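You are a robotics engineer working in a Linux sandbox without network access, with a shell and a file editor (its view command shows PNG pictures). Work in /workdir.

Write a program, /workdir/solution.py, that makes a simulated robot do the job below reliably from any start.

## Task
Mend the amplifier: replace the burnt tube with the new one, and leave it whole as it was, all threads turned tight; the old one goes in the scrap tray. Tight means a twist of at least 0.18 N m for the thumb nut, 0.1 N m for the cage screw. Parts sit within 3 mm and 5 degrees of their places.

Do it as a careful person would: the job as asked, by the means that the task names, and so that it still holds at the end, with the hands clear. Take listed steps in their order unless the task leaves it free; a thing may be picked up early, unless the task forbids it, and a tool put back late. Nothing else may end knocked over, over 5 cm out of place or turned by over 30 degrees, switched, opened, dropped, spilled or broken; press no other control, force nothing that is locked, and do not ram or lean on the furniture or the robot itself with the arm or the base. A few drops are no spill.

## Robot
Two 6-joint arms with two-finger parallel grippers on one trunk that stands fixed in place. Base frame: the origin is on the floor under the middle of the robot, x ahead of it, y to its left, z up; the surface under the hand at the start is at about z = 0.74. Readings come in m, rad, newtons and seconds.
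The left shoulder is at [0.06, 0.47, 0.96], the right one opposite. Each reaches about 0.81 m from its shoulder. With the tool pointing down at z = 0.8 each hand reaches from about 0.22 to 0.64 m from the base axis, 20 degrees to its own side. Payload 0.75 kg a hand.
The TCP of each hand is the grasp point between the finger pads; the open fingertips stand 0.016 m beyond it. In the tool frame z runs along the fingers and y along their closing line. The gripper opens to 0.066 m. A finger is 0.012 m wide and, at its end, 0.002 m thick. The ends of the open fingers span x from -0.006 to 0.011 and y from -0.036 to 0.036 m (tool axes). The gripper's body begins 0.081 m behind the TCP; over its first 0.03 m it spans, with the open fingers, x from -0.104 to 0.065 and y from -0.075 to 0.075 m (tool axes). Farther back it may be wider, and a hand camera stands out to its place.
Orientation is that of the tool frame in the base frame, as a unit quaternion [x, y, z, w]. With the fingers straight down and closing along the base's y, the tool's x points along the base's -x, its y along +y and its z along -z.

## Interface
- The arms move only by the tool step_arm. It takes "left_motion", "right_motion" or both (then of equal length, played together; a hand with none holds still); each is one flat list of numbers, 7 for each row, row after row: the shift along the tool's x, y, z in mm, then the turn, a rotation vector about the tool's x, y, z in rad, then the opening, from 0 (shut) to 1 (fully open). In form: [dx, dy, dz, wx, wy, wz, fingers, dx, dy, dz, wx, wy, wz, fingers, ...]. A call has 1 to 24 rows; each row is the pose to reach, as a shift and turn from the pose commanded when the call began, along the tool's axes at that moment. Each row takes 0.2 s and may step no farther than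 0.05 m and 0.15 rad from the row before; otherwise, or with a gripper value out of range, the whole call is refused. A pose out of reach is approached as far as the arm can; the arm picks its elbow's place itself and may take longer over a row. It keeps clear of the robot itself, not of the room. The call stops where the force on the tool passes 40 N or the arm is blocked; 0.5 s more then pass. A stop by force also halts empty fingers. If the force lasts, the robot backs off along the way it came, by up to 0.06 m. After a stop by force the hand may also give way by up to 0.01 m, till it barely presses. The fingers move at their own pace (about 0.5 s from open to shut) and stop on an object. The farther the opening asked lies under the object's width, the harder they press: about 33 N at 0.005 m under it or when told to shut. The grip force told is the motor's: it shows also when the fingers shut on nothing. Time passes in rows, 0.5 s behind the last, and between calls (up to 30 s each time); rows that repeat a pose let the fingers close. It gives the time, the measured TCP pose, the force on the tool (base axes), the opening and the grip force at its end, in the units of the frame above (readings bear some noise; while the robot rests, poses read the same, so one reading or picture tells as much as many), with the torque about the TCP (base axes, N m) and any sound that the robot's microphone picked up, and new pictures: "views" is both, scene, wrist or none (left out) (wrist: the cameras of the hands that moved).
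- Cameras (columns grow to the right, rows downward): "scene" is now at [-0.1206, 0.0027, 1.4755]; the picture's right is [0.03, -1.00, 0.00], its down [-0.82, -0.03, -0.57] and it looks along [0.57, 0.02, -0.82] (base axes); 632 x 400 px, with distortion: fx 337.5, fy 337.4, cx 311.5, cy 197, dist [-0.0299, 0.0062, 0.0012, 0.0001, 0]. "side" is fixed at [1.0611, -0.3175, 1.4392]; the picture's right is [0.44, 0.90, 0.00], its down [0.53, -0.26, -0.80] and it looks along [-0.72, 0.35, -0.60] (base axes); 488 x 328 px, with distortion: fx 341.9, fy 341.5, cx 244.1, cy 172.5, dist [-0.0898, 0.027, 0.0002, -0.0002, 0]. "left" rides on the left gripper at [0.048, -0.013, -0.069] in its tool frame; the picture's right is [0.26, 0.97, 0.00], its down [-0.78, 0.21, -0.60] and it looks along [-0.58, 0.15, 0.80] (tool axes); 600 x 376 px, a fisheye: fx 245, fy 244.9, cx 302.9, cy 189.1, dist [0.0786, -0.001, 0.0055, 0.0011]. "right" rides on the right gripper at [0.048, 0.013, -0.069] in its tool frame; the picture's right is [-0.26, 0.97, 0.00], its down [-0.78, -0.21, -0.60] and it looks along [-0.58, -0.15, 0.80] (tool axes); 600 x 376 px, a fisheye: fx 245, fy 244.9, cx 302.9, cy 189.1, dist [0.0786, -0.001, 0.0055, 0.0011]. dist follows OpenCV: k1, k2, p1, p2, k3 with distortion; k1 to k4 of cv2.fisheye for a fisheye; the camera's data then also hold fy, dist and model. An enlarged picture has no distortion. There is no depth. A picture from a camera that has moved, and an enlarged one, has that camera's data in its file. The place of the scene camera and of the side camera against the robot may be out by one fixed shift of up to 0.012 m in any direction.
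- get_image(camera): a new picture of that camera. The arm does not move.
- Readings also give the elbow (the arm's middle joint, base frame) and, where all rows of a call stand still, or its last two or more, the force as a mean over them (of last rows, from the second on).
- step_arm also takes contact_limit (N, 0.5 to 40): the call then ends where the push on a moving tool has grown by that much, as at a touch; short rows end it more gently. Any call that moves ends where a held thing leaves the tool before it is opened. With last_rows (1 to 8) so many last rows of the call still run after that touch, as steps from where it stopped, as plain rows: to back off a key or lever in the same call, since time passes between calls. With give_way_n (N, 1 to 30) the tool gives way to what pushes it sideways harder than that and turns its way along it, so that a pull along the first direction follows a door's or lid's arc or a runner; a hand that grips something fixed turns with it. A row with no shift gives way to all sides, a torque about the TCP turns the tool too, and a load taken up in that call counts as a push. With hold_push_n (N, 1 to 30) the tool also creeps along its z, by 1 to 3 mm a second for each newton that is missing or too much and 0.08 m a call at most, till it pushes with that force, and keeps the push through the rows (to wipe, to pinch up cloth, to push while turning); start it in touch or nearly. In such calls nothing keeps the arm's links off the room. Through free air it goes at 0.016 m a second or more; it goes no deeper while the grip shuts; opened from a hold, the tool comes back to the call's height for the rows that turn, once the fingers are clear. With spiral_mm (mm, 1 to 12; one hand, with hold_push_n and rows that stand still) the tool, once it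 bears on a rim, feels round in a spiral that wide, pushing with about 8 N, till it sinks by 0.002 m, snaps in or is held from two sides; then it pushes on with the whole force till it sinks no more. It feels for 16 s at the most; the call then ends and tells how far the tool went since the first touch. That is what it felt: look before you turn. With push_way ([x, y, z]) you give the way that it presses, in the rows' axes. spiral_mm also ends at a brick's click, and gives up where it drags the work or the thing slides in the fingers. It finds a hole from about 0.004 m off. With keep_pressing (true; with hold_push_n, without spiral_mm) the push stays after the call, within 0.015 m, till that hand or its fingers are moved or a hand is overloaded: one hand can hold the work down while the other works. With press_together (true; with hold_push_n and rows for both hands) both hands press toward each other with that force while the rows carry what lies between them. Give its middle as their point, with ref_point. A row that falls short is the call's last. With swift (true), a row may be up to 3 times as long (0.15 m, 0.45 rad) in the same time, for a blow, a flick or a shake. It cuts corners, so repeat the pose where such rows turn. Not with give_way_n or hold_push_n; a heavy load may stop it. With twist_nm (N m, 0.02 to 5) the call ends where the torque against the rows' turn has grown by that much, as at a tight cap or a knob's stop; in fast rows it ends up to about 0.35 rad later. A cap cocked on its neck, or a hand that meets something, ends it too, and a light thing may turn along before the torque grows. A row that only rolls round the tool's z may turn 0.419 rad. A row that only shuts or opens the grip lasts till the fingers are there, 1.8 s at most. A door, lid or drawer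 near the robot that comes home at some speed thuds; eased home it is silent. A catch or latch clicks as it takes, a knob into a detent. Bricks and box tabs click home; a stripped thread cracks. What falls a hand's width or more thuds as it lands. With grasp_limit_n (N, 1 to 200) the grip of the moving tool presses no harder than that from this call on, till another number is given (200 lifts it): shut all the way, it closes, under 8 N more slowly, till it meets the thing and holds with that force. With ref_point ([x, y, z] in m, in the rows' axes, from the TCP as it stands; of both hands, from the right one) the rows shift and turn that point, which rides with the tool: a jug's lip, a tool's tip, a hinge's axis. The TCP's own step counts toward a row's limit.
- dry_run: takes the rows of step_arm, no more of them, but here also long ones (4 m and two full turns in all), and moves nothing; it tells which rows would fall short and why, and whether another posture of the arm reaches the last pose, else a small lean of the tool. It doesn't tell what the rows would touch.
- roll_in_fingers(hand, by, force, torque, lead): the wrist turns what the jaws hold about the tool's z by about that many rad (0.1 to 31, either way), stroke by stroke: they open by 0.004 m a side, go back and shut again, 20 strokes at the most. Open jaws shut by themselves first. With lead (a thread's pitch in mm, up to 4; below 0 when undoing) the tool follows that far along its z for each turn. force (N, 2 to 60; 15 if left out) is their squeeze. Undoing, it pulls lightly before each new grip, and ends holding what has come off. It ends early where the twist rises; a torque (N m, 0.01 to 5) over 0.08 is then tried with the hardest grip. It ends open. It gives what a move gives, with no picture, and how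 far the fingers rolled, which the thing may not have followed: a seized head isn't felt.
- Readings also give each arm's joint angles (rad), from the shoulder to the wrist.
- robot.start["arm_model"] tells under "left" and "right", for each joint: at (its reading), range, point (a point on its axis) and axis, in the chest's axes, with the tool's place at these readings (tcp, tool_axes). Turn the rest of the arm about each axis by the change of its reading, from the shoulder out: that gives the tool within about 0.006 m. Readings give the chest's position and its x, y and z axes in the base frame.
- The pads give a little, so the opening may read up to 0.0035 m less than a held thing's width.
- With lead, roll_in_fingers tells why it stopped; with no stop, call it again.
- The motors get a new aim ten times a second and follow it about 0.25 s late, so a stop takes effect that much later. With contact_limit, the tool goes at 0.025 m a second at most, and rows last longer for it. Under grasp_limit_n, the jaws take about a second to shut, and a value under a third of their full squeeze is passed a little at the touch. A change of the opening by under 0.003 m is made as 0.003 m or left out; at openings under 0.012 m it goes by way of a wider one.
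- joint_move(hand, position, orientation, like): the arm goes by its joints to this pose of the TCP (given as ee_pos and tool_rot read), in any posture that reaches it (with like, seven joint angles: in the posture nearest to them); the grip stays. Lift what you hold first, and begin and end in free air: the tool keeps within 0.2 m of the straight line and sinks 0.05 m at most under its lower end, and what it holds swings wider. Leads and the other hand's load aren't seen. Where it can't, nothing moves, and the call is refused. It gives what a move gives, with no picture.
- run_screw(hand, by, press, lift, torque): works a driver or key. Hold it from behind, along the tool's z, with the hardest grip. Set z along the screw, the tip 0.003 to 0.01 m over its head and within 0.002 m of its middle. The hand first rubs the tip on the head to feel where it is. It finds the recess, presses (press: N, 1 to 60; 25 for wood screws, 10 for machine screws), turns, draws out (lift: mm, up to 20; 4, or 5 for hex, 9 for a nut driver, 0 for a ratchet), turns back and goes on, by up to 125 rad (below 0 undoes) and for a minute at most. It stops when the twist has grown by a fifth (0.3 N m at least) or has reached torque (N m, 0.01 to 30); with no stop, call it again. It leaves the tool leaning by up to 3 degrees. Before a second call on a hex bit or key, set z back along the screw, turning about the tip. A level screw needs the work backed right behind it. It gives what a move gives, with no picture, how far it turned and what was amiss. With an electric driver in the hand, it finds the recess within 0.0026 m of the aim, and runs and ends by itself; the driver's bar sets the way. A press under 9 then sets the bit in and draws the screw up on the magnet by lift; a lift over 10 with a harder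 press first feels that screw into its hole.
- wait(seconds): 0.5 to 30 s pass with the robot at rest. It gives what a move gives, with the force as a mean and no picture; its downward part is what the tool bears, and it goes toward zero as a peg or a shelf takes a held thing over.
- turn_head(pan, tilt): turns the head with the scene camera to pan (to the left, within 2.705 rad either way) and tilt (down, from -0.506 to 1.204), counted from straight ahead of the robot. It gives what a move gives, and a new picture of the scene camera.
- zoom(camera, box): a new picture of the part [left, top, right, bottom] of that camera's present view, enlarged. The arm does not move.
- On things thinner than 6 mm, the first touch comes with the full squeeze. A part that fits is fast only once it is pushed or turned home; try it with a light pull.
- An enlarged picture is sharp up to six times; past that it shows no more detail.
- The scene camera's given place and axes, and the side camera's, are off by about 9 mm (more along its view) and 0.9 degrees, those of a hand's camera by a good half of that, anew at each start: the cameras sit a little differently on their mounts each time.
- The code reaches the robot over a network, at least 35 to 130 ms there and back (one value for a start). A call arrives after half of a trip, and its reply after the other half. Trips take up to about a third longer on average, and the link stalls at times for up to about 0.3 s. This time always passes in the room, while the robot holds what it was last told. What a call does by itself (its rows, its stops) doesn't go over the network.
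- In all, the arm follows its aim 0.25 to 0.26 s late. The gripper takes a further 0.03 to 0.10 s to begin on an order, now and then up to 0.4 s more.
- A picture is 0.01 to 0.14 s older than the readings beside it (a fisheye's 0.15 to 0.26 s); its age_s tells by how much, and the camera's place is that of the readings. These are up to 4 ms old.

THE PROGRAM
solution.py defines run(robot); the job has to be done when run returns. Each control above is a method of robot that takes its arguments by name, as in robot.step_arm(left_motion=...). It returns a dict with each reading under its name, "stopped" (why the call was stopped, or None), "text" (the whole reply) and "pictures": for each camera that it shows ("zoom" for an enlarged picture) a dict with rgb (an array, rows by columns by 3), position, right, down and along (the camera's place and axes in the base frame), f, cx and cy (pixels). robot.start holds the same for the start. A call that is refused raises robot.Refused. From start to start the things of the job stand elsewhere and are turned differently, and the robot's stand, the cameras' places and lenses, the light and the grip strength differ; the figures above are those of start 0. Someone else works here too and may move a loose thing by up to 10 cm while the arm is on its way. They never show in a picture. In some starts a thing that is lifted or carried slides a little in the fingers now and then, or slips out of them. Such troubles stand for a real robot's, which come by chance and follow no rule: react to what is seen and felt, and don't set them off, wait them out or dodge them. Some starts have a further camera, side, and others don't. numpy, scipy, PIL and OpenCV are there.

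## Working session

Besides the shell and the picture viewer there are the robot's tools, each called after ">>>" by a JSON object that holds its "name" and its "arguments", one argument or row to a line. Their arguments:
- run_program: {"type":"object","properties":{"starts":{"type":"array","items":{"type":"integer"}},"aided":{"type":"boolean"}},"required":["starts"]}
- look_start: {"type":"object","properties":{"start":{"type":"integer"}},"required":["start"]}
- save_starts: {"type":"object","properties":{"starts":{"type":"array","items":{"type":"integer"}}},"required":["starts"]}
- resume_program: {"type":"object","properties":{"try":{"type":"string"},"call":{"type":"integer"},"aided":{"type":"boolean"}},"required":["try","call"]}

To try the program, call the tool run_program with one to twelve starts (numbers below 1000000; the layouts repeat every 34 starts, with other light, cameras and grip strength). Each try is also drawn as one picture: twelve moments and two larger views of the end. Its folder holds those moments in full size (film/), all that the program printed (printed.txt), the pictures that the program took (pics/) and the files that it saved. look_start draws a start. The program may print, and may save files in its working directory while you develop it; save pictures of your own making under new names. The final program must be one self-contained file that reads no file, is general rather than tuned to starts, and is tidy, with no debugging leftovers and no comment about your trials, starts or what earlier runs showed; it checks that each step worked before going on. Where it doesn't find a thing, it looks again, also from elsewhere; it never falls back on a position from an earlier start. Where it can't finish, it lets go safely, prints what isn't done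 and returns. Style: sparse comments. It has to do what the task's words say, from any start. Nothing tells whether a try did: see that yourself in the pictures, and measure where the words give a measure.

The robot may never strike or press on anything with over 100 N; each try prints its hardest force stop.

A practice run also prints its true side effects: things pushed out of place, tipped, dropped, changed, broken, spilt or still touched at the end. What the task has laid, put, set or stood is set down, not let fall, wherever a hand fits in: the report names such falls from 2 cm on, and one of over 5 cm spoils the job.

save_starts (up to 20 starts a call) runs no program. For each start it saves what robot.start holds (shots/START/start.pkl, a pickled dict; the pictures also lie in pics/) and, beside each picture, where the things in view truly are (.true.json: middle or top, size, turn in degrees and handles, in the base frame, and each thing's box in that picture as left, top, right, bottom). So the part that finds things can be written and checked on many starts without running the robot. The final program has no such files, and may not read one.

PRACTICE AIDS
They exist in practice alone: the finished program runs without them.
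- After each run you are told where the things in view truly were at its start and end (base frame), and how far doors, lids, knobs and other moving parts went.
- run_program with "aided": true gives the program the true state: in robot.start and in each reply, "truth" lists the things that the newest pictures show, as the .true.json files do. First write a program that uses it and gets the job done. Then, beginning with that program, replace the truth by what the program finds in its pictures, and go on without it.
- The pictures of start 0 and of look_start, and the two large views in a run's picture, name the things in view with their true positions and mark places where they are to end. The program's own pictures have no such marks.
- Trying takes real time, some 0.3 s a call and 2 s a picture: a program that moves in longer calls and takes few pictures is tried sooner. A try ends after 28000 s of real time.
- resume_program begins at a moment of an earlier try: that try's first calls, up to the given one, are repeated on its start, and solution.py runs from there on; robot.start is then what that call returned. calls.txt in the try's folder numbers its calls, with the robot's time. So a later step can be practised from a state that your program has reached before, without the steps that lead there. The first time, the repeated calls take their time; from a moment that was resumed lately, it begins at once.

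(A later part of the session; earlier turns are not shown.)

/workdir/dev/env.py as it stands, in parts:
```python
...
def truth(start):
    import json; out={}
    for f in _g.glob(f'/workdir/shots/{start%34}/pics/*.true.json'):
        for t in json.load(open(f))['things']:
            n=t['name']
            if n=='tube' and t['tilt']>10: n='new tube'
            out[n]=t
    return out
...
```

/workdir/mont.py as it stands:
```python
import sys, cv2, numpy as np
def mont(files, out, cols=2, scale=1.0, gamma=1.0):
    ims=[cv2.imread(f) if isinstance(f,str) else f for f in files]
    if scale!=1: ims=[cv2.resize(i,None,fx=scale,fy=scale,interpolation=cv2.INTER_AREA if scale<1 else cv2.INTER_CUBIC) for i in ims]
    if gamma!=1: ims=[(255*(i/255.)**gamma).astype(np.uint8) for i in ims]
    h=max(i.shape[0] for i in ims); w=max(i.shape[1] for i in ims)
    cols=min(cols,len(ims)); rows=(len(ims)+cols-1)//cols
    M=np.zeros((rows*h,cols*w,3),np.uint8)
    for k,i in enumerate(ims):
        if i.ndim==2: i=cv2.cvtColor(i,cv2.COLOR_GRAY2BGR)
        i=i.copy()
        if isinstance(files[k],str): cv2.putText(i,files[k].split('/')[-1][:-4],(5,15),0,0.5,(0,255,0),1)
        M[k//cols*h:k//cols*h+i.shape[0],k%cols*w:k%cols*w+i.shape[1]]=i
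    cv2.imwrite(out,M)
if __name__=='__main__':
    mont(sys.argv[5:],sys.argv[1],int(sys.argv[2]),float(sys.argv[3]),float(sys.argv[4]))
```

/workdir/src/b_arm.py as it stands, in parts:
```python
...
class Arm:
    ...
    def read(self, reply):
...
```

```bash
cd /workdir; cat src/c_calib.py src/d_fit.py src/d_parts.py src/e_find.py
```

```text
# ---------------------------------------------------------------- self-calibration

# Left-hand poses (x, y, z, yaw, lean about x, lean about y); the right hand mirrors them.
CALIBRATION_POSES = [
    (0.43, 0.17, 1.07, 0.7, -0.3, 0.3), (0.27, 0.37, 1.09, 0.5, -0.7, -0.3), (0.45, 0.22, 1.10, 0.4, -0.6, 0.4),
    (0.27, 0.19, 1.06, -0.2, 0.2, -0.4), (0.34, 0.30, 1.06, -0.5, 0.0, 0.0), (0.23, 0.19, 1.09, -0.7, 0.2, -0.6),
    (0.43, 0.17, 1.07, -1.3, -0.4, 0.4), (0.47, 0.42, 1.07, -1.5, -0.5, -0.1), (0.46, 0.21, 1.16, -1.6, 0.3, -0.6),
    (0.46, 0.22, 1.07, -1.8, -0.6, 0.4), (0.22, 0.26, 1.10, -2.0, -0.6, -0.6), (0.25, 0.19, 1.12, -2.3, 0.2, -0.6),
    (0.23, 0.40, 1.08, -2.4, 0.1, -0.6), (0.46, 0.33, 1.07, -2.6, -0.4, 0.4)]
ERROR_SPREAD = np.array([0.05] * 6 + [0.006] * 3 + [0.008] * 3)


def own_parts(views):
    """Mask of what stays put in a hand camera: the fingers and the dark rim."""
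    stack = np.stack([v.grey / v.grey.mean() for v in views])
    still = (np.percentile(stack, 80, axis=0) < 0.85).astype(np.uint8)
    return cv2.dilate(cv2.morphologyEx(still, cv2.MORPH_OPEN, np.ones((3, 3))), np.ones((9, 9)))


def features(view, mask):
    big = cv2.resize(view.grey, None, fx=2, fy=2, interpolation=cv2.INTER_CUBIC)
    big = np.clip(big * 200 / np.percentile(big, 97), 0, 255).astype(np.uint8)
    sift = cv2.SIFT_create(1500, contrastThreshold=0.015, enable_precise_upscale=True)
    spots, marks = sift.detectAndCompute(big, 255 * (1 - cv2.resize(mask, None, fx=2, fy=2)))
    if marks is None:
        return np.zeros((0, 3)), np.zeros((0, 128), np.float32)
    uv = (np.array([s.pt for s in spots]) - 0.5) / 2
    return view.bearings(uv), np.sqrt(marks / marks.sum(1, keepdims=True))


def pair_up(views, found):
    """Bearings of the same spots in pairs of views."""
    pairs = []
    for i, (rays_a, marks_a) in enumerate(found):
        for j, (rays_b, marks_b) in enumerate(found[:i]):
            if min(len(rays_a), len(rays_b)) < 20 or norm(views[i].eye - views[j].eye) < 0.04:
                continue
            likeness = marks_a @ marks_b.T
            best = likeness.argmax(1)
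            top = np.partition(likeness, -2, axis=1)
            keep = (1 - top[:, -1] < 0.6 * (1 - top[:, -2])) & (likeness.argmax(0)[best] == np.arange(len(best)))
            a, b = rays_a[keep], rays_b[best[keep]]
            pairs += [np.c_[np.full(len(a), i), np.full(len(a), j), a, b]]
    pairs = np.concatenate(pairs)
    return pairs[:, 0].astype(int), pairs[:, 1].astype(int), pairs[:, 2:5], pairs[:, 5:]


def fit_errors(arms, views, pairs):
    """Set the joint and camera-mount errors that make matched rays meet; tells how many do."""
    i, j, a, b = pairs

    def misses(errors):
        for arm, e in zip(arms, errors.reshape(2, 12)):
            arm.errors = e.copy()
        poses = np.array([v.owner.camera_pose(v) for v in views])
        da = np.einsum('nij,nj->ni', poses[i, :3, :3], a)
        db = np.einsum('nij,nj->ni', poses[j, :3, :3], b)
        base = unit(poses[j, :3, 3] - poses[i, :3, 3])
        na, nb = np.cross(base, da), np.cross(base, db)
        parallax = ((da - db) * base).sum(1)
        return (na * db).sum(1) / np.sqrt((na * na).sum(1) + (nb * nb).sum(1) + 1e-4), parallax

    errors, prior = np.zeros(24), np.tile(ERROR_SPREAD, 2) ** -2.0
    for scale in np.r_[np.geomspace(0.06, 0.002, 16), [0.002] * 4]:
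        J = np.stack([misses(errors + 1e-5 * e)[0] for e in np.eye(24)], 1)
        miss, parallax = misses(errors)
        J = (J - miss[:, None]) / 1e-5
        weight = (parallax > -2 * scale) / (1 + (miss / scale) ** 2) ** 2 / scale ** 2 / 20
        H = J.T @ (J * weight[:, None]) + np.diag(prior)
        errors -= np.linalg.solve(H, J.T @ (weight * miss) + prior * errors)
    good = np.abs(misses(errors)[0]) < 0.003
    for view in views:
        view.update()
    return good.sum()


# ---------------------------------------------------------------- fitting outlines to pictures

# Colour of the inner side of an edge against its outer side; ANY takes every edge.
ANY, LIGHT, DARK = np.zeros(3), np.ones(3) / 3, -np.ones(3) / 3
RED, YELLOW = np.array([1.0, -0.7, -0.3]), np.array([0.3, 0.7, -1.0])


def marks(points, along, outward, tone):
    """Rows of point (given in mm), direction, outward side and tone."""
    return np.hstack(np.broadcast_arrays(np.asarray(points) * MM, along, outward, tone))


def ring(radius, z, tone=ANY, centre=(0, 0), facing=None, count=36):
    """A circle about z; with facing, only the half toward that direction."""
    angles = np.arange(count) * 2 * np.pi / count
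    out = np.c_[np.cos(angles), np.sin(angles), np.zeros(count)]
    if facing is not None:
        out = out[out @ unit(facing * [1, 1, 0]) > 0.15]
    return marks(out * radius + [*centre, z], np.cross(Z, out), out, tone)


def edge(a, b, outward=Z, tone=ANY, count=10):
    return marks(np.linspace(a, b, count), unit(np.subtract(b, a)), outward, tone)


def oblong(length, width, z, tone=ANY, centre=(0, 0), count=14):
    corner = lambda i, j: np.array([centre[0] + i * length / 2, centre[1] + j * width / 2, z])
    short = max(3, int(count * width / length))
    return np.vstack([edge(corner(-0.94, s), corner(0.94, s), s * Y, tone, count) for s in (1, -1)]
                     + [edge(corner(s, -0.85), corner(s, 0.85), s * X, tone, short) for s in (1, -1)])


def walls(radius, low, high, eye, tone=ANY, count=8):
    """The two outlines of a cylinder about z."""
    half = np.arccos(min(0.99, radius * MM / norm(eye[:2])))
    sides = [level(heading(eye) + s * half) for s in (1, -1)]
    return np.vstack([edge(out * radius + Z * low, out * radius + Z * high, out, tone, count) for out in sides])


def dome(radius, z, eye, tone=ANY, count=28):
    """The outline of the upper half of a ball."""
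    sight = eye / MM - Z * z
    near = radius / norm(sight)
    rim = ring(1 / MM, 0, count=count)[:, :3] @ rot(swing(Z, sight)).T
    out = rim * np.sqrt(1 - near ** 2) + unit(sight) * near
    return marks(out * radius + Z * z, np.cross(unit(sight), rim), rim, tone)[out[:, 2] > -0.05]


def slopes(view, blur):
    """Steps of log colour along columns and rows."""
    blur = 2 ** (np.round(2 * np.log2(max(blur, 1.0))) / 2)
    if blur not in view.cache:
        shrink = max(1, int(blur / 2))
        image = np.log(view.rgb.astype(np.float32) + 14)
        height, width = np.array(image.shape[:2]) // shrink
        image = cv2.resize(image[:height * shrink, :width * shrink], (width, height), interpolation=cv2.INTER_AREA)
        image = cv2.GaussianBlur(image, None, blur / shrink) * np.float32(2.5 * blur / shrink / 8)
        view.cache = {blur: (shrink, cv2.Sobel(image, -1, 1, 0), cv2.Sobel(image, -1, 0, 1))}
    return view.cache[blur]


def profiles(shape, pose, view, blur, offsets):
    """Edge strength across each mark of a shape, and how far a twist of the pose moves the mark."""
    eye = apply(inv(pose), view.eye)
    rows = shape(eye)
    points, tone = rows[:, :3], rows[:, 9:]
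    see = lambda p: view.project(apply(pose, p))
    uv = see(points)
    along = unit(see(points + 1e-5 * rows[:, 3:6]) - uv)
    across = along[:, ::-1] * [1, -1]
    across *= np.where(((see(points + 1e-5 * rows[:, 6:9]) - uv) * across).sum(1) < 0, -1, 1)[:, None]
    scale = view.focal[0] / norm(points - eye)
    J = np.stack([((see(points + 1e-5 * e) - uv) * across).sum(1) for e in np.eye(3)], 1) / 1e-5 / scale[:, None]
    J = np.c_[J, np.cross(points, J)]
    spots = uv[:, None] + across[:, None] * (scale[:, None] * offsets)[..., None]
    shrink, *images = slopes(view, blur * np.median(scale))
    gx, gy = (view.sample(image, (spots + 0.5) / shrink - 0.5) for image in images)
    normal, skew = (gx * d[:, :1, None] + gy * d[:, 1:, None] for d in (-across, along))
    toned = np.einsum('nkc,nc->nk', normal, tone) - np.abs(np.einsum('nkc,nc->nk', skew, tone))
    strength = np.where(tone.any(1)[:, None], toned, (norm(normal) - norm(skew)) / 1.7).clip(0)
    shown = view.inside(uv) & ~view.hides(apply(pose, points))
    return (strength / (strength + 0.12) * view.inside(spots))[shown], J[shown]


def fit(shape, pose, views, shifts, turns=(0, 0, 0), grain=0.2):
    """The pose near a guess at which a shape lies on the pictures' edges, and how well it does (0 to 1).

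    The search goes as far as shifts (mm) and turns (degrees) along the shape's own axes.
    """
    limits = np.r_[np.multiply(shifts, MM), np.radians(turns)]
    size = norm(shape(apply(inv(pose), views[0].eye))[:, :3]).max()
    levers = np.array([1, 1, 1, size, size, size])
    random, total, spread = np.random.default_rng(0), np.zeros(6), limits.copy()
    blur = max((spread * levers).max() / 10, grain * MM)
    for last in range(20):
        step = blur / 2
        count = int(min(norm(spread * levers) / step, 40)) + 2
        found = [profiles(shape, pose, v, blur, np.arange(-count, count + 1) * step) for v in views]
        strength, J = (np.concatenate(part) for part in zip(*found))
        if len(J) < 12:
            return pose, 0.0
        table, base = strength.ravel().astype(np.float32), np.arange(len(J)) * (2 * count + 1)

        def merit(twists):
            at = np.clip(twists @ J.T / step + count, 0, 2 * count - 1e-3).astype(np.float32)
            index = at.astype(int)
            part = at - index
            return (table[base + index] * (1 - part) + table[base + index + 1] * part).mean(1)

        twists = np.vstack([np.zeros(6), random.uniform(-1, 1, (250 * np.count_nonzero(limits), 6)) * spread])
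        for noise in (0.3, 0.2, 0.12, 0.07, 0.04, 0.02):
            cost = 0.015 * (((total + twists) / (limits + 1e-12)) ** 2).sum(1) - merit(twists)
            best = twists[np.argsort(cost)[:20]]
            twists = np.vstack([best, np.repeat(best, 15, 0) + noise * spread * random.normal(size=(300, 6))])
        pose, total = pose @ frame(rot(best[0, 3:]), best[0, :3]), total + best[0]
        if blur <= grain * MM and last:
            return pose, float(merit(best[:1])[0])
        spread = np.minimum(limits, 4 * blur / levers)
        blur = max(blur / 2, grain * MM)


# ---------------------------------------------------------------- the parts

TABLE = 0.74
STRAP = 0.92
SCREW_SPAN = 0.108

# Places in the amplifier's axes: the origin is on the cage's strap, x runs to the right and y to the back.
POSTS = [shift(side * SCREW_SPAN, 0, 0) for side in (-1, 1)]
STUD = shift(-0.024, 0, -0.035)
SOCKETS = [shift(x, 0, -0.108) for x in (-0.06, 0.012)]
CAGE_HEIGHT, BAR_HEIGHT = 0.124, 0.012


def screw_shape(eye):
    """A screw's head, with its underside at z = 0."""
    return np.vstack([ring(4.1, 4.0), ring(5.5, 2.6, LIGHT, facing=eye)])


def cage_shape(eye):
    """The top of the cage, with the strap at z = 0."""
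    return np.vstack([edge((side * 45, s * 12, 0), (side * 124, s * 12, 0), count=18) for s in (1, -1) for side in (1, -1)]
                     + [oblong(252, 100, -2, count=30), oblong(77, 13, 29, count=12)]
                     + [ring(4.6, 3.5, LIGHT, (side * 108, 0), count=16) for side in (1, -1)])


def nut_shape(eye):
    """The thumb nut, with its underside at z = 0."""
    return np.vstack([ring(13.3, 16, count=48), ring(3.3, 16, count=20)])


def bar_shape(eye):
    """The retainer bar, with its top at z = 0."""
    return np.vstack([oblong(106, 36, 0, RED, count=22), ring(11, 0, -RED, (36, 0)), ring(11, 0, -RED, (-36, 0))])


def socket_shape(eye):
    holes = [ring(1.65, 0, DARK, 8.7 * level((k + 0.5) * np.pi / 4)[:2], count=8) for k in range(8)]
    return np.vstack([ring(18, 0), *holes])


def tube_shape(eye):
    """A tube along z, with the underside of its base at z = 0."""
    return np.vstack([walls(16.5, 1, 17, eye, DARK, 12), walls(13, 22, 59, eye), dome(13, 61, eye),
                      ring(16.5, 0, facing=None if eye[2] < 0 else eye), ring(16.5, 18, facing=eye)])


def amp_boxes(amp):
    return [box(amp, (280, 190, 56), (0, 36, -152)), box(amp, (250, 72, 80), (0, 90, -84)),
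            box(amp, (10, 10, 104), (-24, 0, -72)), box(amp, (34, 34, 84), (66, 0, -82)),
            *[box(amp @ post, (14, 14, 122), (0, 0, -63)) for post in POSTS]]


def cage_boxes(cage):
    return [box(cage, (252, 102, 128), (0, 0, -60)), box(cage, (78, 14, 30), (0, 0, 15))]


# ---------------------------------------------------------------- maps of level planes

class Plan:
    """A square grid over a part of the table; rows run along x."""

    def __init__(self, xs, ys, pitch):
        self.origin, self.pitch = np.array([xs[0], ys[0]]), pitch
        self.xy = np.stack(np.meshgrid(np.arange(*xs, pitch), np.arange(*ys, pitch), indexing='ij'), -1)

    def points(self, z):
        return np.dstack([self.xy, np.full(self.xy.shape[:2], z)])

    def paint(self, view, z, farthest=0.6):
        """The log colours that a view gives the plane at a height; NaN where it shows nothing."""
        points = self.points(z)
        uv, way = view.project(points), view.eye - points
        shown = view.inside(uv, 4) & (norm(way) < farthest) & (unit(way)[..., 2] > 0.45) & (view.sample(view.fingers, uv) == 0)
        colours = np.log(view.sample(view.rgb, uv).astype(np.float32) + 14)
        return np.where(shown[..., None], colours, np.float32('nan'))

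    def at(self, image, points):
        index = (np.asarray(points)[..., :2] - self.origin) / self.pitch
        return ndimage.map_coordinates(image, np.moveaxis(index, -1, 0), order=1, mode='nearest')


def middle(stack, share=0.5):
    """A quantile over the first axis that leaves out NaN."""
    count = np.isfinite(stack).sum(0)
    return np.take_along_axis(np.sort(stack, 0), (share * np.maximum(count - 1, 0) + 0.5).astype(int)[None], 0)[0]


def find_cage(views, height, xs=(0.1, 0.72), ys=(-0.4, 0.62)):
    """The cage, by two light screw heads on a dark strap at a height; its y points away from the robot."""
    plan = Plan(xs, ys, 0.002)
    round_it = [(np.round(4.2 * np.cos(a)).astype(int), np.round(4.2 * np.sin(a)).astype(int)) for a in np.arange(8) * np.pi / 4]
    greys = np.stack([plan.paint(view, height + 0.003, 0.45).mean(-1) for view in views])
    dots = [cv2.blur(g, (3, 3)) - np.max([np.roll(g, step, (0, 1)) for step in round_it], 0) for g in np.nan_to_num(greys, nan=9.0)]
    dots = np.where(np.isfinite(greys), np.clip(dots, 0, 0.3), np.nan)
    dot = np.nansum(dots, 0) / (np.isfinite(dots).sum(0) + 2)
    grey = np.nan_to_num(middle(greys), nan=5.0)
    peaks = np.argwhere(dot == ndimage.maximum_filter(dot, 9))
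    peaks = peaks[np.argsort(-dot[tuple(peaks.T)])[:40]]
    best, pose = 0.0, None
    for i, a in enumerate(peaks):
        for b in peaks[:i]:
            A, B = plan.xy[tuple(a)], plan.xy[tuple(b)]
            strap = plan.at(grey, A + np.r_[0.07:0.25:0.02, 0.75:0.94:0.02][:, None] * (B - A))
            score = np.sqrt(dot[tuple(a)] * dot[tuple(b)]) / (1 + (strap.std() / 0.15) ** 2)
            if abs(norm(B - A) - 2 * SCREW_SPAN) < 0.007 and strap.mean() < np.median(grey) - 0.2 and score > best:
                best, pose = score, flat_pose(*(A + B) / 2, height, heading(B - A))
    if pose is not None and pose[:2, 1] @ pose[:2, 3] < 0:
        pose = pose @ frame(rot(Z * np.pi))
    return pose, best


def table_map(plan, views, z, amp):
    """Brightness, redness and yellowness of a level plane, each against the bare table round the amplifier."""
    u, v, _ = np.moveaxis(apply(inv(amp), plan.points(z)), -1, 0)
    out = np.maximum(np.abs(u) - 0.14, np.abs(v - 0.036) - 0.095)
    band = (out > 0.02) & (out < 0.25) & (v < 0.13) & (plan.xy[..., 0] > 0.2)
    mix = np.array([[1 / 3, 1, 0], [1 / 3, -1, 1], [1 / 3, 0, -1]], np.float32)
    maps = np.stack([plan.paint(view, z) @ mix for view in views])
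    tint = np.nanmedian(maps[:, band, 1:], (0, 1))
    bare = [band & (norm(m[..., 1:] - tint) < 0.06) for m in maps]
    maps = [m - (np.median(m[b], 0) if b.sum() > 200 else np.nan) for m, b in zip(maps, bare)]
    return np.moveaxis(middle(np.stack(maps)), -1, 0)


def best_oblong(plan, inner, length, width, z, outer=None):
    """Where an oblong (mm) covers most of one map while a band round it covers most of another."""
    reach = int((np.hypot(length, width) / 2 + 14) * MM / plan.pitch)
    grid = np.stack(np.mgrid[-reach:reach + 1, -reach:reach + 1], -1) * plan.pitch / MM
    best, pose = -1.0, None
    for yaw in np.arange(0, np.pi, np.pi / 36):
        out = np.max(np.abs(grid @ rot(Z * yaw)[:2, :2]) - [length / 2, width / 2], -1)
        parts = [(inner, out <= 0)] + ([] if outer is None else [(outer, (out > 4) & (out < 14))])
        score = np.prod([cv2.filter2D(image.astype(np.float32), -1, part / part.sum(), borderType=cv2.BORDER_CONSTANT)
                         for image, part in parts], 0)
        if score.max() > best:
            best, pose = score.max(), flat_pose(*plan.xy[np.unravel_index(score.argmax(), score.shape)], z, yaw)
    return pose, best


def sight(shape, pose, views, reach, top, grain=0.2):
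    """Where a round part is: it is fitted in each view alone, and the rays through its top are crossed."""
    for within in (reach, 1.5):
        fits = [fit(shape, pose, [view], (within, within, 0), grain=grain) for view in views]
        merit = min(merit for _, merit in fits)
        eyes = np.array([view.eye for view in views])
        rays = unit(np.array([apply(M, Z * top * MM) for M, _ in fits]) - eyes)
        point = meet(eyes, rays)
        pose = moved(pose, point - apply(pose, Z * top * MM))
    return pose, merit * (norm(np.cross(point - eyes, rays)).max() < 2 * MM)
```

```bash
cd /workdir; cat src/f_thread.py src/g_job.py dev/drv.py; cat solution.py; cat dev/lg.sh
```

```text
# ---------------------------------------------------------------- threads

TURNS = 6
PITCH = 1 * MM
STROKE = 2.9


class Thread:
    """A screw or nut that one hand turns with its fingers; the seat is the middle of its underside when tight."""

    def __init__(self, arm, seat, width, height, rise=0.0):
        self.arm, self.seat, self.width, self.height, self.rise = arm, seat.copy(), width, height, rise
        self.opening = width + 0.008
        self.upright = arm.leaned(frame(DOWN, seat + Z * 0.004 + TIPS))[:3, :3]
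        self.slope = norm(self.upright[:2, 2])

    def pose(self, roll, tips):
        """The hand about the part, with its fingertips at a height over the seat."""
        pivot = min(self.rise + self.height / 2, tips + 8 * MM)
        axis = frame(self.upright, self.seat + Z * pivot) @ shift(0, 0, pivot - tips - TIP)
        return self.arm.rolled(axis, roll) @ shift(-0.8 * MM, 0, 0)

    def lowest(self, pose):
        corners = [(x, s * (self.opening / 2 + 0.002), TIP) for x in finger_section(TIP, 0)[:2] for s in (1, -1)]
        return apply(pose, corners)[:, 2].min()

    def level_roll(self, wanted):
        """A roll near the wanted one; a leaning hand grips with both fingers at one height."""
        if self.slope < 0.06:
            return wanted
        rolls = np.arange(-STROKE, STROKE + 0.05, 0.1)
        return min(rolls, key=lambda r: abs(self.pose(r, 0)[2, 1]) + 0.03 * abs(r - wanted))

    def feel_seat(self):
        arm, pose = self.arm, self.pose(self.level_roll(self.arm.q[5]), 0)
        arm.set_grip(self.opening)
        arm.hover(pose, 8 * MM + self.rise)
        if arm.lower(pose, 7 * MM) < -4.5 * MM:
            raise Trouble('nothing is under the fingers')
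        self.seat[2] = self.lowest(arm.pose)

    def take(self, roll, clear=0.0):
        """Let go, turn the open hand to a roll and grip again, so far clear of the seat."""
        arm, roll = self.arm, self.level_roll(roll)
        spare = 0.3 * (self.rise + self.height - 4 * MM)
        low = max(clear + 0.3 * MM + spare, self.slope * (0.003 + spare))
        for attempt in range(16):
            if arm.grip == 0:
                arm.set_grip(self.opening)
            miss = arm.place(self.pose(roll, low))
            slack = attempt * 0.06 * MM
            if clear and self.lowest(arm.pose) - self.seat[2] < 0.2 * MM and miss[2] > 0.5 * MM:
                arm.bias[2] += 0.4 * MM
            if norm(miss[:2]) < 1.3 * MM + slack and -0.8 * MM - spare - slack < miss[2] < (0.6 * MM + spare + slack if clear else 1):
                arm.set_grip(0)
                if arm.holds(self.width):
                    return
        raise Trouble('the fingers do not get hold of a threaded part')

    def turn(self, way, most=2 * STROKE, **options):
        """One stroke, tightening if way is 1; tells the turns made."""
        arm, spin = self.arm, way * self.arm.chain.spin
        self.take(-spin * STROKE, PITCH * (way > 0))
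        begin = arm.q[5]
        # A leaning grip wobbles, and the head creeps out of the fingers the farther it is turned.
        room = self.rise - PITCH * (way > 0) + self.height - 1.2 * MM - self.slope * (self.width + MM)
        angle = np.clip(room / (0.22 * self.width * self.slope + 1e-9), 1.3, min(STROKE - spin * begin, most))
        arm.roll(begin + spin * angle, **options)
        turns = max(0, abs(arm.q[5] - begin) - (0 if arm.holds(self.width) else 0.6)) / (2 * np.pi)
        self.rise = float(np.clip(self.rise - way * turns * PITCH, 0, TURNS * PITCH))
        return turns

    def let_go(self, height=0.03):
        self.arm.set_grip(self.opening)
        self.arm.go(self.arm.above(self.arm.pose, height), step=0.012)

    def undo(self, turns):
        for _ in range(30):
            turns -= self.turn(-1, 2 * np.pi * turns)
            if turns < 0.05:
                return
        raise Trouble('a thread does not come undone')

    def twist(self, angle, step, **options):
        """A short tightening turn with the deepest grip; tells whether it was stopped."""
        arm, spin = self.arm, self.arm.chain.spin
        self.take(float(np.clip(arm.q[5], -1.2, 1.2)))
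        arm.roll(arm.aim[5] + spin * angle, step, **options)
        return 'torque' in (arm.cell.cut or '')

    def do_up(self, torque):
        """Turn the part down till it resists with a torque, then as tight as the fingers can."""
        turns = 0.0
        # The wrist's torque cannot be told in a far leaning hand, so there the turns are counted.
        while self.slope < 0.12 or turns < TURNS + 2:
            if turns > 2.5 * TURNS:
                raise Trouble('a thread does not come tight')
            turns += max(0.1, self.turn(1, twist_nm=0.085))
            if self.arm.cell.cut and self.rise < 1.5 * MM:
                self.rise = 0.0
                self.twist(1.0, 0.2)
                if self.twist(0.6, 0.08, twist_nm=torque):
                    break
        for _ in range(3):
            self.twist(0.7, 0.2)


# ---------------------------------------------------------------- the job

# Left-hand poses (x, y, yaw) for a look over the table; the right hand mirrors them.
SURVEY_POSES = [(0.44, 0.42, -2.2), (0.44, 0.24, -1.2), (0.30, 0.10, -2.4), (0.26, 0.12, -0.9), (0.27, 0.26, -0.3), (0.27, 0.42, 0.5)]
HIGH = 0.98
GROUND = box(shift(0, 0, TABLE), (4000, 4000, 200), (0, 0, -100))
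HANDLE, NUT, SCREW, BAR, GLASS, BASE = 0.014, 0.027, 0.011, 0.037, 0.026, 0.033


class Job:
    def __init__(self, robot):
        self.cell = Cell(robot)
        self.left, self.right = self.cell.arms
        self.views, self.amp, self.threads, self.parked = {}, {}, {}, {}

    # ------------------------------------------------------------ getting to know the place

    def calibrate(self):
        cell, views = self.cell, []
        for arm in cell.arms:
            cell.anchor(arm, arm.q + arm.sag(arm.q))
        for k in range(len(CALIBRATION_POSES)):
            paths = {}
            for arm, index in zip(cell.arms, (k, k - 7)):
                x, y, z, yaw, *lean = CALIBRATION_POSES[index]
                paths[arm] = arm.route(frame(down(arm.sign * yaw, (arm.sign * lean[0], lean[1], 0)), (x, arm.sign * y, z)))
            cell.play(paths, hold=3)
            for arm in cell.arms:
                if arm.adrift:
                    cell.anchor(arm, arm.q + arm.sag(arm.q))
                views.append(cell.look(arm))
        self.views = {arm: [view for view in views if view.owner is arm] for arm in cell.arms}
        masks = {arm: own_parts(own) for arm, own in self.views.items()}
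        if fit_errors(cell.arms, views, pair_up(views, [features(view, masks[view.owner]) for view in views])) < 1500:
            raise Trouble('the pictures have too little in common')

    def rest(self, arm):
        arm.travel(frame(down(-0.5 * arm.sign), (0.3, 0.38 * arm.sign, 1.06)), HIGH + 0.03)

    def survey(self, arm):
        """New pictures of a hand's side of the table."""
        self.rest(self.right if arm is self.left else self.left)
        arm.set_grip(OPEN)
        self.views[arm] = []
        for x, y, yaw in SURVEY_POSES:
            upright = down(arm.sign * yaw)
            arm.travel(arm.leaned(frame(rot(upright[:, 1] * 0.3) @ upright, (x, arm.sign * y, 1.05))), HIGH + 0.03, hold=2)
            self.views[arm].append(self.cell.look(arm))

    def nearest_views(self, arm, point, count=6):
        shown = [v for v in self.views[arm] if v.inside(v.project(point), 30) and not v.hides(point[None])[0]]
        return sorted(shown, key=lambda v: norm(v.eye - point))[:count]

    def find_amp(self):
        amp, merit = find_cage(self.views[self.left] + self.views[self.right], STRAP)
        if merit < 0.04:
            for arm in self.cell.arms:
                self.survey(arm)
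            raise Trouble('the amplifier is not in sight')
        for arm in self.cell.arms:
            views = self.nearest_views(arm, amp[:3, 3])
            self.amp[arm] = fit(cage_shape, amp, views, (6, 6, 5), (0, 0, 2), 0.7)[0] if len(views) > 1 else amp

    def look_round(self, arm, shape, guess, top, radius, reach=6, rolls=(-2.1, 0.0, 2.1)):
        """Find a round part from above, from sides that cancel the camera's own error."""
        point, views = apply(guess, Z * top * MM), []
        for roll in sorted(rolls, key=lambda r: -r * np.sign(arm.q[5])):
            hover = arm.over(point + Z * 0.022, roll)
            if views:
                arm.roll(roll, hold=1)
            elif norm((hover - arm.pose)[:2, 3]) < 0.02:
                arm.go(arm.rolled(hover, arm.q[5]))
                arm.roll(roll, hold=1)
            else:
                arm.travel(hover, HIGH, hold=2)
            views.append(self.cell.zoom(arm, point, radius + reach * MM))
        pose, merit = sight(shape, guess, views, reach, top)
        return pose if merit > 0.2 else None

    # ------------------------------------------------------------ screws

    def thread_of(self, post, rise=0.0):
        """Bring the better placed hand over a screw."""
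        lean = lambda arm: norm(arm.leaned(frame(DOWN, (self.amp[arm] @ POSTS[post])[:3, 3] + TIPS))[:2, 2]) + 1e-3 * (arm.sign > 0) * (2 * post - 1)
        arm = min(self.cell.arms, key=lean)
        self.rest(self.right if arm is self.left else self.left)
        arm.set_grip(0.04)
        head = self.look_round(arm, screw_shape, self.amp[arm] @ POSTS[post] @ shift(0, 0, rise), 4, 0.008)
        if head is None:
            raise Trouble('a cage screw is not in sight')
        thread = Thread(arm, head[:3, 3] - Z * rise, SCREW, 0.004, rise)
        thread.feel_seat()
        return thread

    def undo_screw(self, post):
        thread = self.threads[post] = self.thread_of(post)
        thread.undo(TURNS + 0.4)
        thread.let_go()

    def undo_left_screw(self):
        self.undo_screw(0)

    def undo_right_screw(self):
        self.undo_screw(1)

    def do_left_screw(self):
        self.do_screw(0)

    def do_right_screw(self):
        self.do_screw(1)

    def do_screw(self, post):
        thread = self.threads[post] = self.thread_of(post, TURNS * PITCH)
        thread.do_up(0.1)
        thread.let_go()
# development driver: logs, overlays, checkpoints
exec(open('/workdir/dev/env.py').read())
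import traceback, inspect, io
class Bot:
    def __init__(s,robot): s.robot=robot; s.start=robot.start; s.Refused=robot.Refused; s.n=0; s.clock=robot.start['clock']; s.last=robot.start; s.job=None; s.truth={}
    def __getattr__(s,name):
        def f(**kw):
            r=getattr(s.robot,name)(**kw); s.n+=1; s.clock=r.get('clock',s.clock); s.last=r
            for t in r.get('truth') or []: s.truth.setdefault(t['name'],[]); s.truth[t['name']]=[x for x in s.truth[t['name']] if x[0]==s.n]+[(s.n,t)]
            who=[f.function for f in inspect.stack(0)[2:8] if '/src/' in f.filename and f.function not in ('play','drive','call')][:3]
            if name=='step_arm':
                for a in s.job.cell.arms:
                    if a.side+'_motion' in kw:
                        a.read(r); LOG.write(f"{s.n} {s.clock:.1f} {a.side[0]} {'<'.join(who)} n={len(kw[a.side+'_motion'])//7} tip={(apply(a.pose,TIPS)*1000).round(1)} tilt={np.degrees(a.pose[:2,2]).round(1)} q6={a.q[5]:.3f} bend={a.q[2]-a.chain.straight:.2f} w={a.width*1000:.1f} sq={a.squeeze:.0f} F={a.force} {extra(r)}\n")
            else: LOG.write(f"{s.n} {s.clock:.1f} {name} {'<'.join(who)} {extra(r)[:200] if name not in ('zoom','get_image') else ''}\n")
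            LOG.flush()
            return r
        return f
def note(*a):
    LOG.write('# '+' '.join(str(x) for x in a)+'\n')
_fit=sol.fit; FITS=[]
def fit_logged(shape,pose,views,shifts,turns=(0,0,0),grain=0.2,**k):
    M,q=_fit(shape,pose,views,shifts,turns,grain,**k); g=gap(pose,M); name=getattr(shape,'__name__','shape'); i=len(FITS)
    note(f'fit{i} {name} v={len(views)} at {(M[:3,3]*1000).round(1)} moved {(g[:3]*1000).round(1)} {np.degrees(g[3:]).round(1)} merit {q:.2f}')
    for j,v in enumerate(views[:3]):
        try: cv2.imwrite(f'f/{i:03d}_{j}.jpg',draw(v,shape,M,300,label=f'{i} {name[:-6]} {q:.2f}'))
        except Exception as e: note('draw',e)
    for v in views:
        if not hasattr(v,'vid'): v.vid=len(SHOTS); keep(v.vid,v)
    FITS.append(dict(name=name,guess=pose,pose=M,merit=q,views=[v.vid for v in views],shifts=shifts,turns=turns,grain=grain))
    return M,q
_place=sol.Arm.place
def place_logged(self,*a,**k):
    m=_place(self,*a,**k); LOG.write(f'#   miss {(m*1000).round(1)} bias {(self.bias*1000).round(1)}\n'); return m
sol.Arm.place=place_logged
sol.fit=fit_logged; sol.note=note
def save(job,bot,name):
    class P(pickle.Pickler):
        def persistent_id(s,o): return 'bot' if o is bot else None
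    for vs in job.views.values():
        for v in vs: v.cache={}
    with open(f'ck_{bot.clock:.1f}_{name}.pkl','wb') as f: P(f).dump(job)
def restore(bot):
    n=start_no(); fs=[f for f in sorted(_g.glob(f'/workdir/runs/*_start{n}/ck_*.pkl')) if abs(float(os.path.basename(f).split('_')[1])-bot.clock)<0.26]
    class U(pickle.Unpickler):
        def persistent_load(s,i): return bot
    job=U(open(fs[-1],'rb')).load(); print('restored',fs[-1])
    for vs in job.views.values():
        for v in vs: v.__dict__.pop('vid',None)
    for a in job.cell.arms:
        if not hasattr(a,'bias'): a.bias=np.zeros(3); a.lead=np.zeros(6)
    return job
def stages(robot,names,after=None):
    global LOG,BOT
    LOG=open('log.txt','w'); os.makedirs('f',exist_ok=True); bot=BOT=Bot(robot); t0=time.time()
    job=bot.job=restore(bot) if bot.clock>0 else sol.Job(bot)
    try:
        for name in names:
            label=name if isinstance(name,str) else name.__name__
            note('=====',label); getattr(job,name)() if isinstance(name,str) else name(job)
            job.cell.call('wait',seconds=0.5); save(job,bot,label); print(f'{label} ok t={bot.clock:.0f} n={bot.n} real={time.time()-t0:.0f}')
    except Exception as e:
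        tb=traceback.extract_tb(e.__traceback__); print('FAILED',repr(e),f't={bot.clock:.0f} n={bot.n}',[f'{f.name}:{f.lineno}' for f in tb[1:]])
    finally:
        pickle.dump(SHOTS,open('shots.pkl','wb')); pickle.dump(FITS,open('fits.pkl','wb'))
exec(open('/workdir/dev/drv.py').read())
def run(robot): stages(robot,['calibrate','find_amp','undo_left_screw','undo_right_screw'])
#!/bin/bash
# lg.sh run from to : compact log
awk -v a=$2 -v b=$3 '/^[0-9]/{n=$1} n>=a && n<=b' runs/$1/log.txt | sed -E 's/ sq=[0-9]+//; s/ +/ /g; s/\[ /[/g; s/ \]/]/g; s/<[a-z_]+<[a-z_]+ / /; s/ bend=[0-9.]+//; s/tip=//; s/tilt=//; s/^([0-9]+) [0-9.]+ /\1 /' | awk '/^# miss/{printf " %s", substr($0,3); next}{printf "\n%s", substr($0,1,170)}'; echo
```

```bash
cd /workdir; cat dev/env.py dev/tm.py; ls; ls runs | tail -20
```

```text
import glob as _g, pickle, sys, time, os
import types
sol=types.ModuleType('sol'); sys.modules['sol']=sol
for _f in sorted(_g.glob('/workdir/src/[a-y]_*.py')): exec(compile(open(_f).read(),_f,'exec'),sol.__dict__)
globals().update({k:v for k,v in sol.__dict__.items() if not k.startswith('__')})
np.set_printoptions(precision=4,suppress=True,linewidth=170)
class Rec:
    def __init__(s,robot):
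        s.robot=robot; s.log=[('start',{},robot.start)]; s.Refused=robot.Refused; s.start=robot.start
    def __getattr__(s,name):
        def f(**kw):
            r=getattr(s.robot,name)(**kw); s.log.append((name,kw,r)); return r
        return f
    def save(s,fn='log.pkl'): pickle.dump(s.log,open(fn,'wb'))
def rundir(n): return _g.glob(f'/workdir/runs/{n:03d}_*')[0]
def load(n,name='log.pkl'): return pickle.load(open(rundir(n)+'/'+name,'rb'))
def truth(start):
    import json; out={}
    for f in _g.glob(f'/workdir/shots/{start%34}/pics/*.true.json'):
        for t in json.load(open(f))['things']:
            n=t['name']
            if n=='tube' and t['tilt']>10: n='new tube'
            out[n]=t
    return out
def start_no(): return int(os.getcwd().split('start')[-1].split('_')[0])
SHOTS={}
def keep(name,v):
    SHOTS[name]=dict(rgb=v.rgb,focal=v.focal,centre=v.centre,model=v.model,dist=v.dist,pose=v.pose.copy(),tool=v.owner.pose if hasattr(v.owner,'pose') else None); 
    os.makedirs('s',exist_ok=True); cv2.imwrite(f's/{name}.png',v.rgb[...,::-1]); return v
def shot(d):
    p=dict(rgb=d['rgb'],f=d['focal'][0],fy=d['focal'][1],cx=d['centre'][0],cy=d['centre'][1],model=d['model'],dist=d['dist'],right=d['pose'][:3,0],down=d['pose'][:3,1],along=d['pose'][:3,2],position=d['pose'][:3,3])
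    v=View(p); v.tool=d['tool']; return v
def shots(n): return {k:shot(d) for k,d in load(n,'shots.pkl').items()}
def quick(robot,n=None,anchor=True):
    n=start_no() if n is None else n
    rb=Rec(robot); now=robot.start; resumed=now['clock']>0
    if resumed: rb.start=pickle.load(open(f'/workdir/shots/{n}/start.pkl','rb'))
    cell=Cell(rb); cell.reply=now
    for a,e in zip(cell.arms,pickle.load(open(f'/workdir/dev/cal/{n}.pkl','rb'))): a.errors=e; a.read(now); a.grip=min(1,a.width/OPEN) if a.squeeze<3 else 0
    for a in cell.arms:
        a.aim=a.q+a.sag(a.q)
        if anchor: cell.anchor(a,a.aim)
    return rb,cell
def roll(arm,q6,step=0.4,**o):
    a=arm.aim.copy(); n=int(np.ceil(abs(q6-a[5])/step)); path=[np.r_[a[:5],t] for t in np.linspace(a[5],q6,max(n,1)+1)[1:]]
    return arm.cell.play({arm:path},**o)
def done(rb): rb.save(); pickle.dump(SHOTS,open('shots.pkl','wb'))
def aim_at(arm,point,eye_dir,dist,roll=0):
    """tool pose with the camera looking at point from direction eye_dir, gripper body as high as possible"""
    z=-unit(eye_dir); best=None
    for a in np.arange(0,6.28,0.1):
        x=unit(np.cross(z,Z+1e-3*X)); x=rot(z*a)@x; C=frame(np.c_[x,np.cross(z,x),z],np.array(point)-z*dist); M=C@inv(arm.mount); m=arm.chain.margin(arm.joints_for(M))
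        if m>0.05 and (best is None or M[2,3]>best[0]): best=(M[2,3],M)
    return best[1]
def ortho(v,M,xr,yr,px=600,grid=None,gamma=0.7,label=''):
    """view on the xy-plane of frame M; ranges in mm; x to the right, y down"""
    s=px/max(xr[1]-xr[0],yr[1]-yr[0]); xs=xr[0]+np.arange(int((xr[1]-xr[0])*s))/s; ys=yr[0]+np.arange(int((yr[1]-yr[0])*s))/s
    P=np.stack([*np.meshgrid(xs,ys),np.zeros((len(ys),len(xs)))],-1)*MM
    uv=v.project(apply(M,P)).astype(np.float32); im=cv2.remap(v.rgb[...,::-1].copy(),uv,None,cv2.INTER_CUBIC); im=(255*(im/255.)**gamma).astype(np.uint8)
    if grid:
        o=im.copy()
        for x in np.arange(np.ceil(xr[0]/grid)*grid,xr[1],grid): i=int(round((x-xr[0])*s)); cv2.line(o,(i,0),(i,9999),(0,255,0),1); cv2.putText(im,f'{x:g}',(i+2,10),0,0.35,(0,255,255),1); cv2.putText(o,f'{x:g}',(i+2,10),0,0.35,(0,255,255),1)
        for y in np.arange(np.ceil(yr[0]/grid)*grid,yr[1],grid): i=int(round((y-yr[0])*s)); cv2.line(o,(0,i),(9999,i),(0,255,0),1); cv2.putText(im,f'{y:g}',(2,i-2),0,0.35,(0,255,255),1); cv2.putText(o,f'{y:g}',(2,i-2),0,0.35,(0,255,255),1)
        im=cv2.addWeighted(im,0.72,o,0.28,0)
    cv2.putText(im,label,(30,im.shape[0]-8),0,0.5,(255,255,0),1)
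    return im
sys.path.insert(0,'/workdir')
from mont import mont
def plane(p,x,y): return frame(np.c_[x,y,np.cross(x,y)],p)
def crop(v,c,r=40,px=480,gamma=0.6):
    im=v.rgb[...,::-1] if hasattr(v,'rgb') else v; s=px/(2*r)
    xs=c[0]-r+np.arange(px)/s; ys=c[1]-r+np.arange(px)/s
    o=cv2.remap(im.copy(),np.stack(np.meshgrid(xs,ys),-1).astype(np.float32),None,cv2.INTER_CUBIC); o=(255*(o/255.)**gamma).astype(np.uint8); g=10 if r<=60 else 50
    for x in np.arange(np.ceil(xs[0]/g)*g,xs[-1],g):
        i=int(round((x-xs[0])*s)); cv2.putText(o,f'{x:g}',(i+1,10),0,0.35,(0,255,255),1)
        for y in np.arange(np.ceil(ys[0]/g)*g,ys[-1],g):
            j=int(round((y-ys[0])*s)); cv2.circle(o,(i,j),1,(0,255,0),-1); cv2.putText(o,f'{y:g}',(0,j-1),0,0.35,(0,255,255),1)
    return o
def scene_zoom(cell,point,radius,name,cam='scene'):
    lens=View(cell.robot.start['pictures'][cam]); uv=lens.project(np.array(point)+radius*np.vstack([lens.pose[:3,:2].T,-lens.pose[:3,:2].T]))
    r=cell.call('zoom',camera=cam,box=[int(v) for v in (*uv.min(0),*uv.max(0))]); return keep(name,View(r['pictures']['zoom']))
def extra(r):
    return ' | '.join(l for l in r['text'].split('\n') if not l.startswith(('clock','left_','right_','chest','head','left joints','right joints')))
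def st(a,tag='',r=None):
    print(f'{tag:10s} t={a.cell.reply["clock"]:.0f} tip',(apply(a.pose,[0,0,0.0162])*1000).round(1),'tilt',np.degrees(a.pose[:2,2]).round(1),f'q6={a.q[5]:.2f} w={a.width*1000:.1f} sq={a.squeeze}',a.force,a.moment,(r['stopped'] or '') if r else '',extra(r) if r else '')
def tr(r,name): return [(t['centre'],t['yaw'],t['tilt']) for t in r.get('truth',[]) if t['name']==name]
def pack(v):
    return dict(rgb=v.rgb,focal=v.focal,centre=v.centre,model=v.model,dist=v.dist,pose=v.pose.copy(),tool=v.tool,opening=getattr(v,'opening',0.066),side=getattr(v.owner,'side',None))
def shot(d):
    p=dict(rgb=d['rgb'],f=d['focal'][0],fy=d['focal'][1],cx=d['centre'][0],cy=d['centre'][1],model=d['model'],dist=d['dist'],right=d['pose'][:3,0],down=d['pose'][:3,1],along=d['pose'][:3,2],position=d['pose'][:3,3])
    v=View(p); v.tool=d['tool']; v.opening=d.get('opening',0.066); v.side=d.get('side'); return v
def keep(name,v):
    SHOTS[name]=pack(v); return v
def runs(n): return sorted(_g.glob(f'/workdir/runs/{n:03d}_*'),key=lambda d:int(d.split('start')[-1]))
def shots_in(d): return {k:shot(x) for k,x in pickle.load(open(d+'/shots.pkl','rb')).items()}
def draw(v,shape,pose,px=400,margin=1.5,gamma=0.7,label='',old=None):
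    P=apply(pose,shape(apply(inv(pose),v.eye))[:,:3]); uv=v.project(P); hid=v.hides(P)
    c=(uv.min(0)+uv.max(0))/2; r=max((uv.max(0)-uv.min(0)).max()/2*margin,12); s=px/(2*r)
    xs=c[0]-r+np.arange(px)/s; ys=c[1]-r+np.arange(px)/s
    o=cv2.remap(v.rgb[...,::-1].copy(),np.stack(np.meshgrid(xs,ys),-1).astype(np.float32),None,cv2.INTER_CUBIC); o=(255*(o/255.)**gamma).astype(np.uint8)
    for q,h in zip((uv-c+r)*s,hid): cv2.circle(o,(int(q[0]*16),int(q[1]*16)),18,(255,0,255) if h else (0,255,0),-1,cv2.LINE_AA,4)
    cv2.putText(o,label,(3,13),0,0.45,(0,255,255),1); return o
exec(open('/workdir/dev/env.py').read())
ims=[]
for d in [runs(24)[i] for i in map(int,sys.argv[1:])]:
    n=int(d.split('start')[-1]); S=shots_in(d); vs=[v for k,v in S.items() if str(k).startswith('c')]
    amp,_=find_cage(vs,STRAP); plan=Plan((0.1,0.8),(-0.6,0.75),0.004)
    b,r,y=table_map(plan,vs,TABLE,amp)
    im=np.nan_to_num(np.dstack([128+150*(b-y*1.0),128+150*b,128+150*(b+r*1.5)]),nan=0).clip(0,255).astype(np.uint8)
    im=np.ascontiguousarray(im[::-1,::-1]); im=cv2.resize(im,None,fx=1.5,fy=1.5)
    px=lambda p:(int((0.75-p[1])/0.004*1.5),int((0.8-p[0])/0.004*1.5))
    for u in (-0.456,-0.14): cv2.line(im,px(apply(amp,[u,-0.15,0])),px(apply(amp,[u,0.25,0])),(0,255,0),1)
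    cv2.circle(im,px((0.1,0.47)),4,(0,0,255),-1); cv2.putText(im,f'{n} L{n%34}',(5,15),0,0.5,(0,255,255),1)
    ims.append(im)
cv2.imwrite('v/a.png',np.vstack([np.hstack(ims[i:i+2]) for i in range(0,len(ims),2)]))
__pycache__
dev
mont.py
old
pics
runs
shots
solution.py
src
start0
v
024_start61
024_start65
025_start68
025_start69
025_start72
025_start83
026_start68
027_start68
028_start68
028_start72
028_start83
029_start68
029_start83
030_start83
031_start83
032_start83
033_start68
033_start69
033_start72
033_start83
```

View /workdir/start0/pics/000_scene.png

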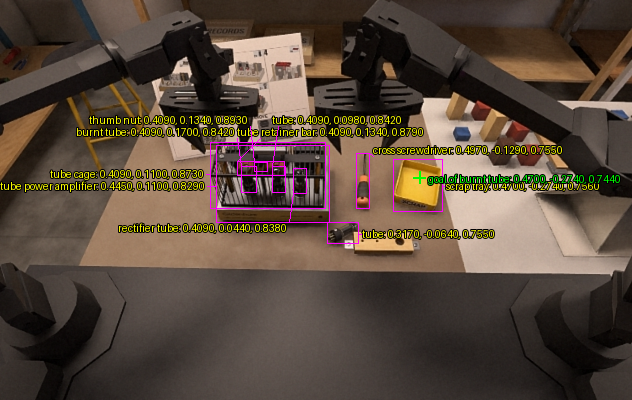

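```bash
cd /workdir; python -c "
exec(open('dev/env.py').read())
for k,t in truth(0).items(): print(k,{a:b for a,b in t.items() if a not in ('name','box')})
"; cat dev/lay.py; ls shots/0/pics
```

```text
tube retainer bar {'centre': [0.409, 0.134, 0.879], 'size': [0.106, 0.038, 0.012], 'yaw': -90.0, 'tilt': 0, 'foot_top_z': [0.873, 0.885]}
tube cage {'centre': [0.409, 0.11, 0.873], 'size': [0.252, 0.102, 0.154], 'yaw': -90.0, 'tilt': 0, 'foot_top_z': [0.796, 0.95]}
rectifier tube {'centre': [0.409, 0.044, 0.838], 'size': [0.033, 0.033, 0.078], 'yaw': -90.0, 'tilt': 0, 'foot_top_z': [0.799, 0.877]}
tube {'centre': [0.409, 0.098, 0.842], 'size': [0.033, 0.033, 0.086], 'yaw': -90.0, 'tilt': 0, 'foot_top_z': [0.799, 0.885]}
new tube {'centre': [0.317, -0.064, 0.755], 'size': [0.033, 0.033, 0.086], 'yaw': 11.0, 'tilt': 94, 'foot_top_z': [0.733, 0.778]}
thumb nut {'centre': [0.409, 0.134, 0.893], 'size': [0.026, 0.026, 0.016], 'yaw': -90.0, 'tilt': 0, 'foot_top_z': [0.885, 0.901]}
cage screw {'centre': [0.409, 0.002, 0.916], 'size': [0.011, 0.011, 0.016], 'yaw': -90.0, 'tilt': 0, 'foot_top_z': [0.908, 0.924]}
burnt tube {'centre': [0.409, 0.17, 0.842], 'size': [0.033, 0.033, 0.086], 'yaw': -90.0, 'tilt': 0, 'foot_top_z': [0.799, 0.885]}
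scrap {'top': [0.47, -0.274, 0.744], 'size': [0.104, 0.134], 'yaw': -108.0}
tube power amplifier {'centre': [0.445, 0.11, 0.829], 'size': [0.28, 0.19, 0.178], 'yaw': -90.0, 'tilt': 0, 'foot_top_z': [0.74, 0.918]}
cross screwdriver {'centre': [0.497, -0.129, 0.755], 'size': [0.204, 0.034, 0.031], 'yaw': -6.0, 'tilt': 0, 'foot_top_z': [0.74, 0.771], 'handles': [[0.441, -0.123, 0.755]]}
scrap tray {'centre': [0.47, -0.274, 0.756], 'size': [0.11, 0.14, 0.032], 'yaw': -108.0, 'tilt': 0, 'foot_top_z': [0.74, 0.772]}
exec(open('/workdir/dev/env.py').read())
ims=[]
for n in range(34):
    T=truth(n); s=pickle.load(open(f'shots/{n}/start.pkl','rb')); v=View(s['pictures']['scene'])
    M=frame(np.array([[0,-1,0],[-1,0,0],[0,0,-1.]]),[0,0,0.745])
    im=ortho(v,M,(-700,560),(-720,-130),px=500,gamma=0.7,label=str(n))
    k=500/1260; P=lambda p:(int((-p[1]*1000+700)*k),int((-p[0]*1000+720)*k))
    t=T.get('new tube')
    if t: cv2.circle(im,P(t['centre']),14,(0,255,0),1)
    ims.append(im)
    a=T['tube cage']; A=flat_pose(*a['centre'][:2],0,np.radians(a['yaw']))
    print(n,t and (t['centre'],t['yaw'],t['tilt'],(apply(inv(A),t['centre'])*1000).round()[:2]),'tray',T.get('scrap tray',{}).get('centre'),T.get('scrap tray',{}).get('yaw'),'amp',a['centre'][:2])
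mont(ims[:18],'v/a.png',3); mont(ims[18:],'v/b.png',3)
000_left.json
000_left.png
000_left.true.json
000_right.json
000_right.png
000_right.true.json
000_scene.json
000_scene.png
000_scene.true.json
000_side.json
000_side.png
000_side.true.json
```

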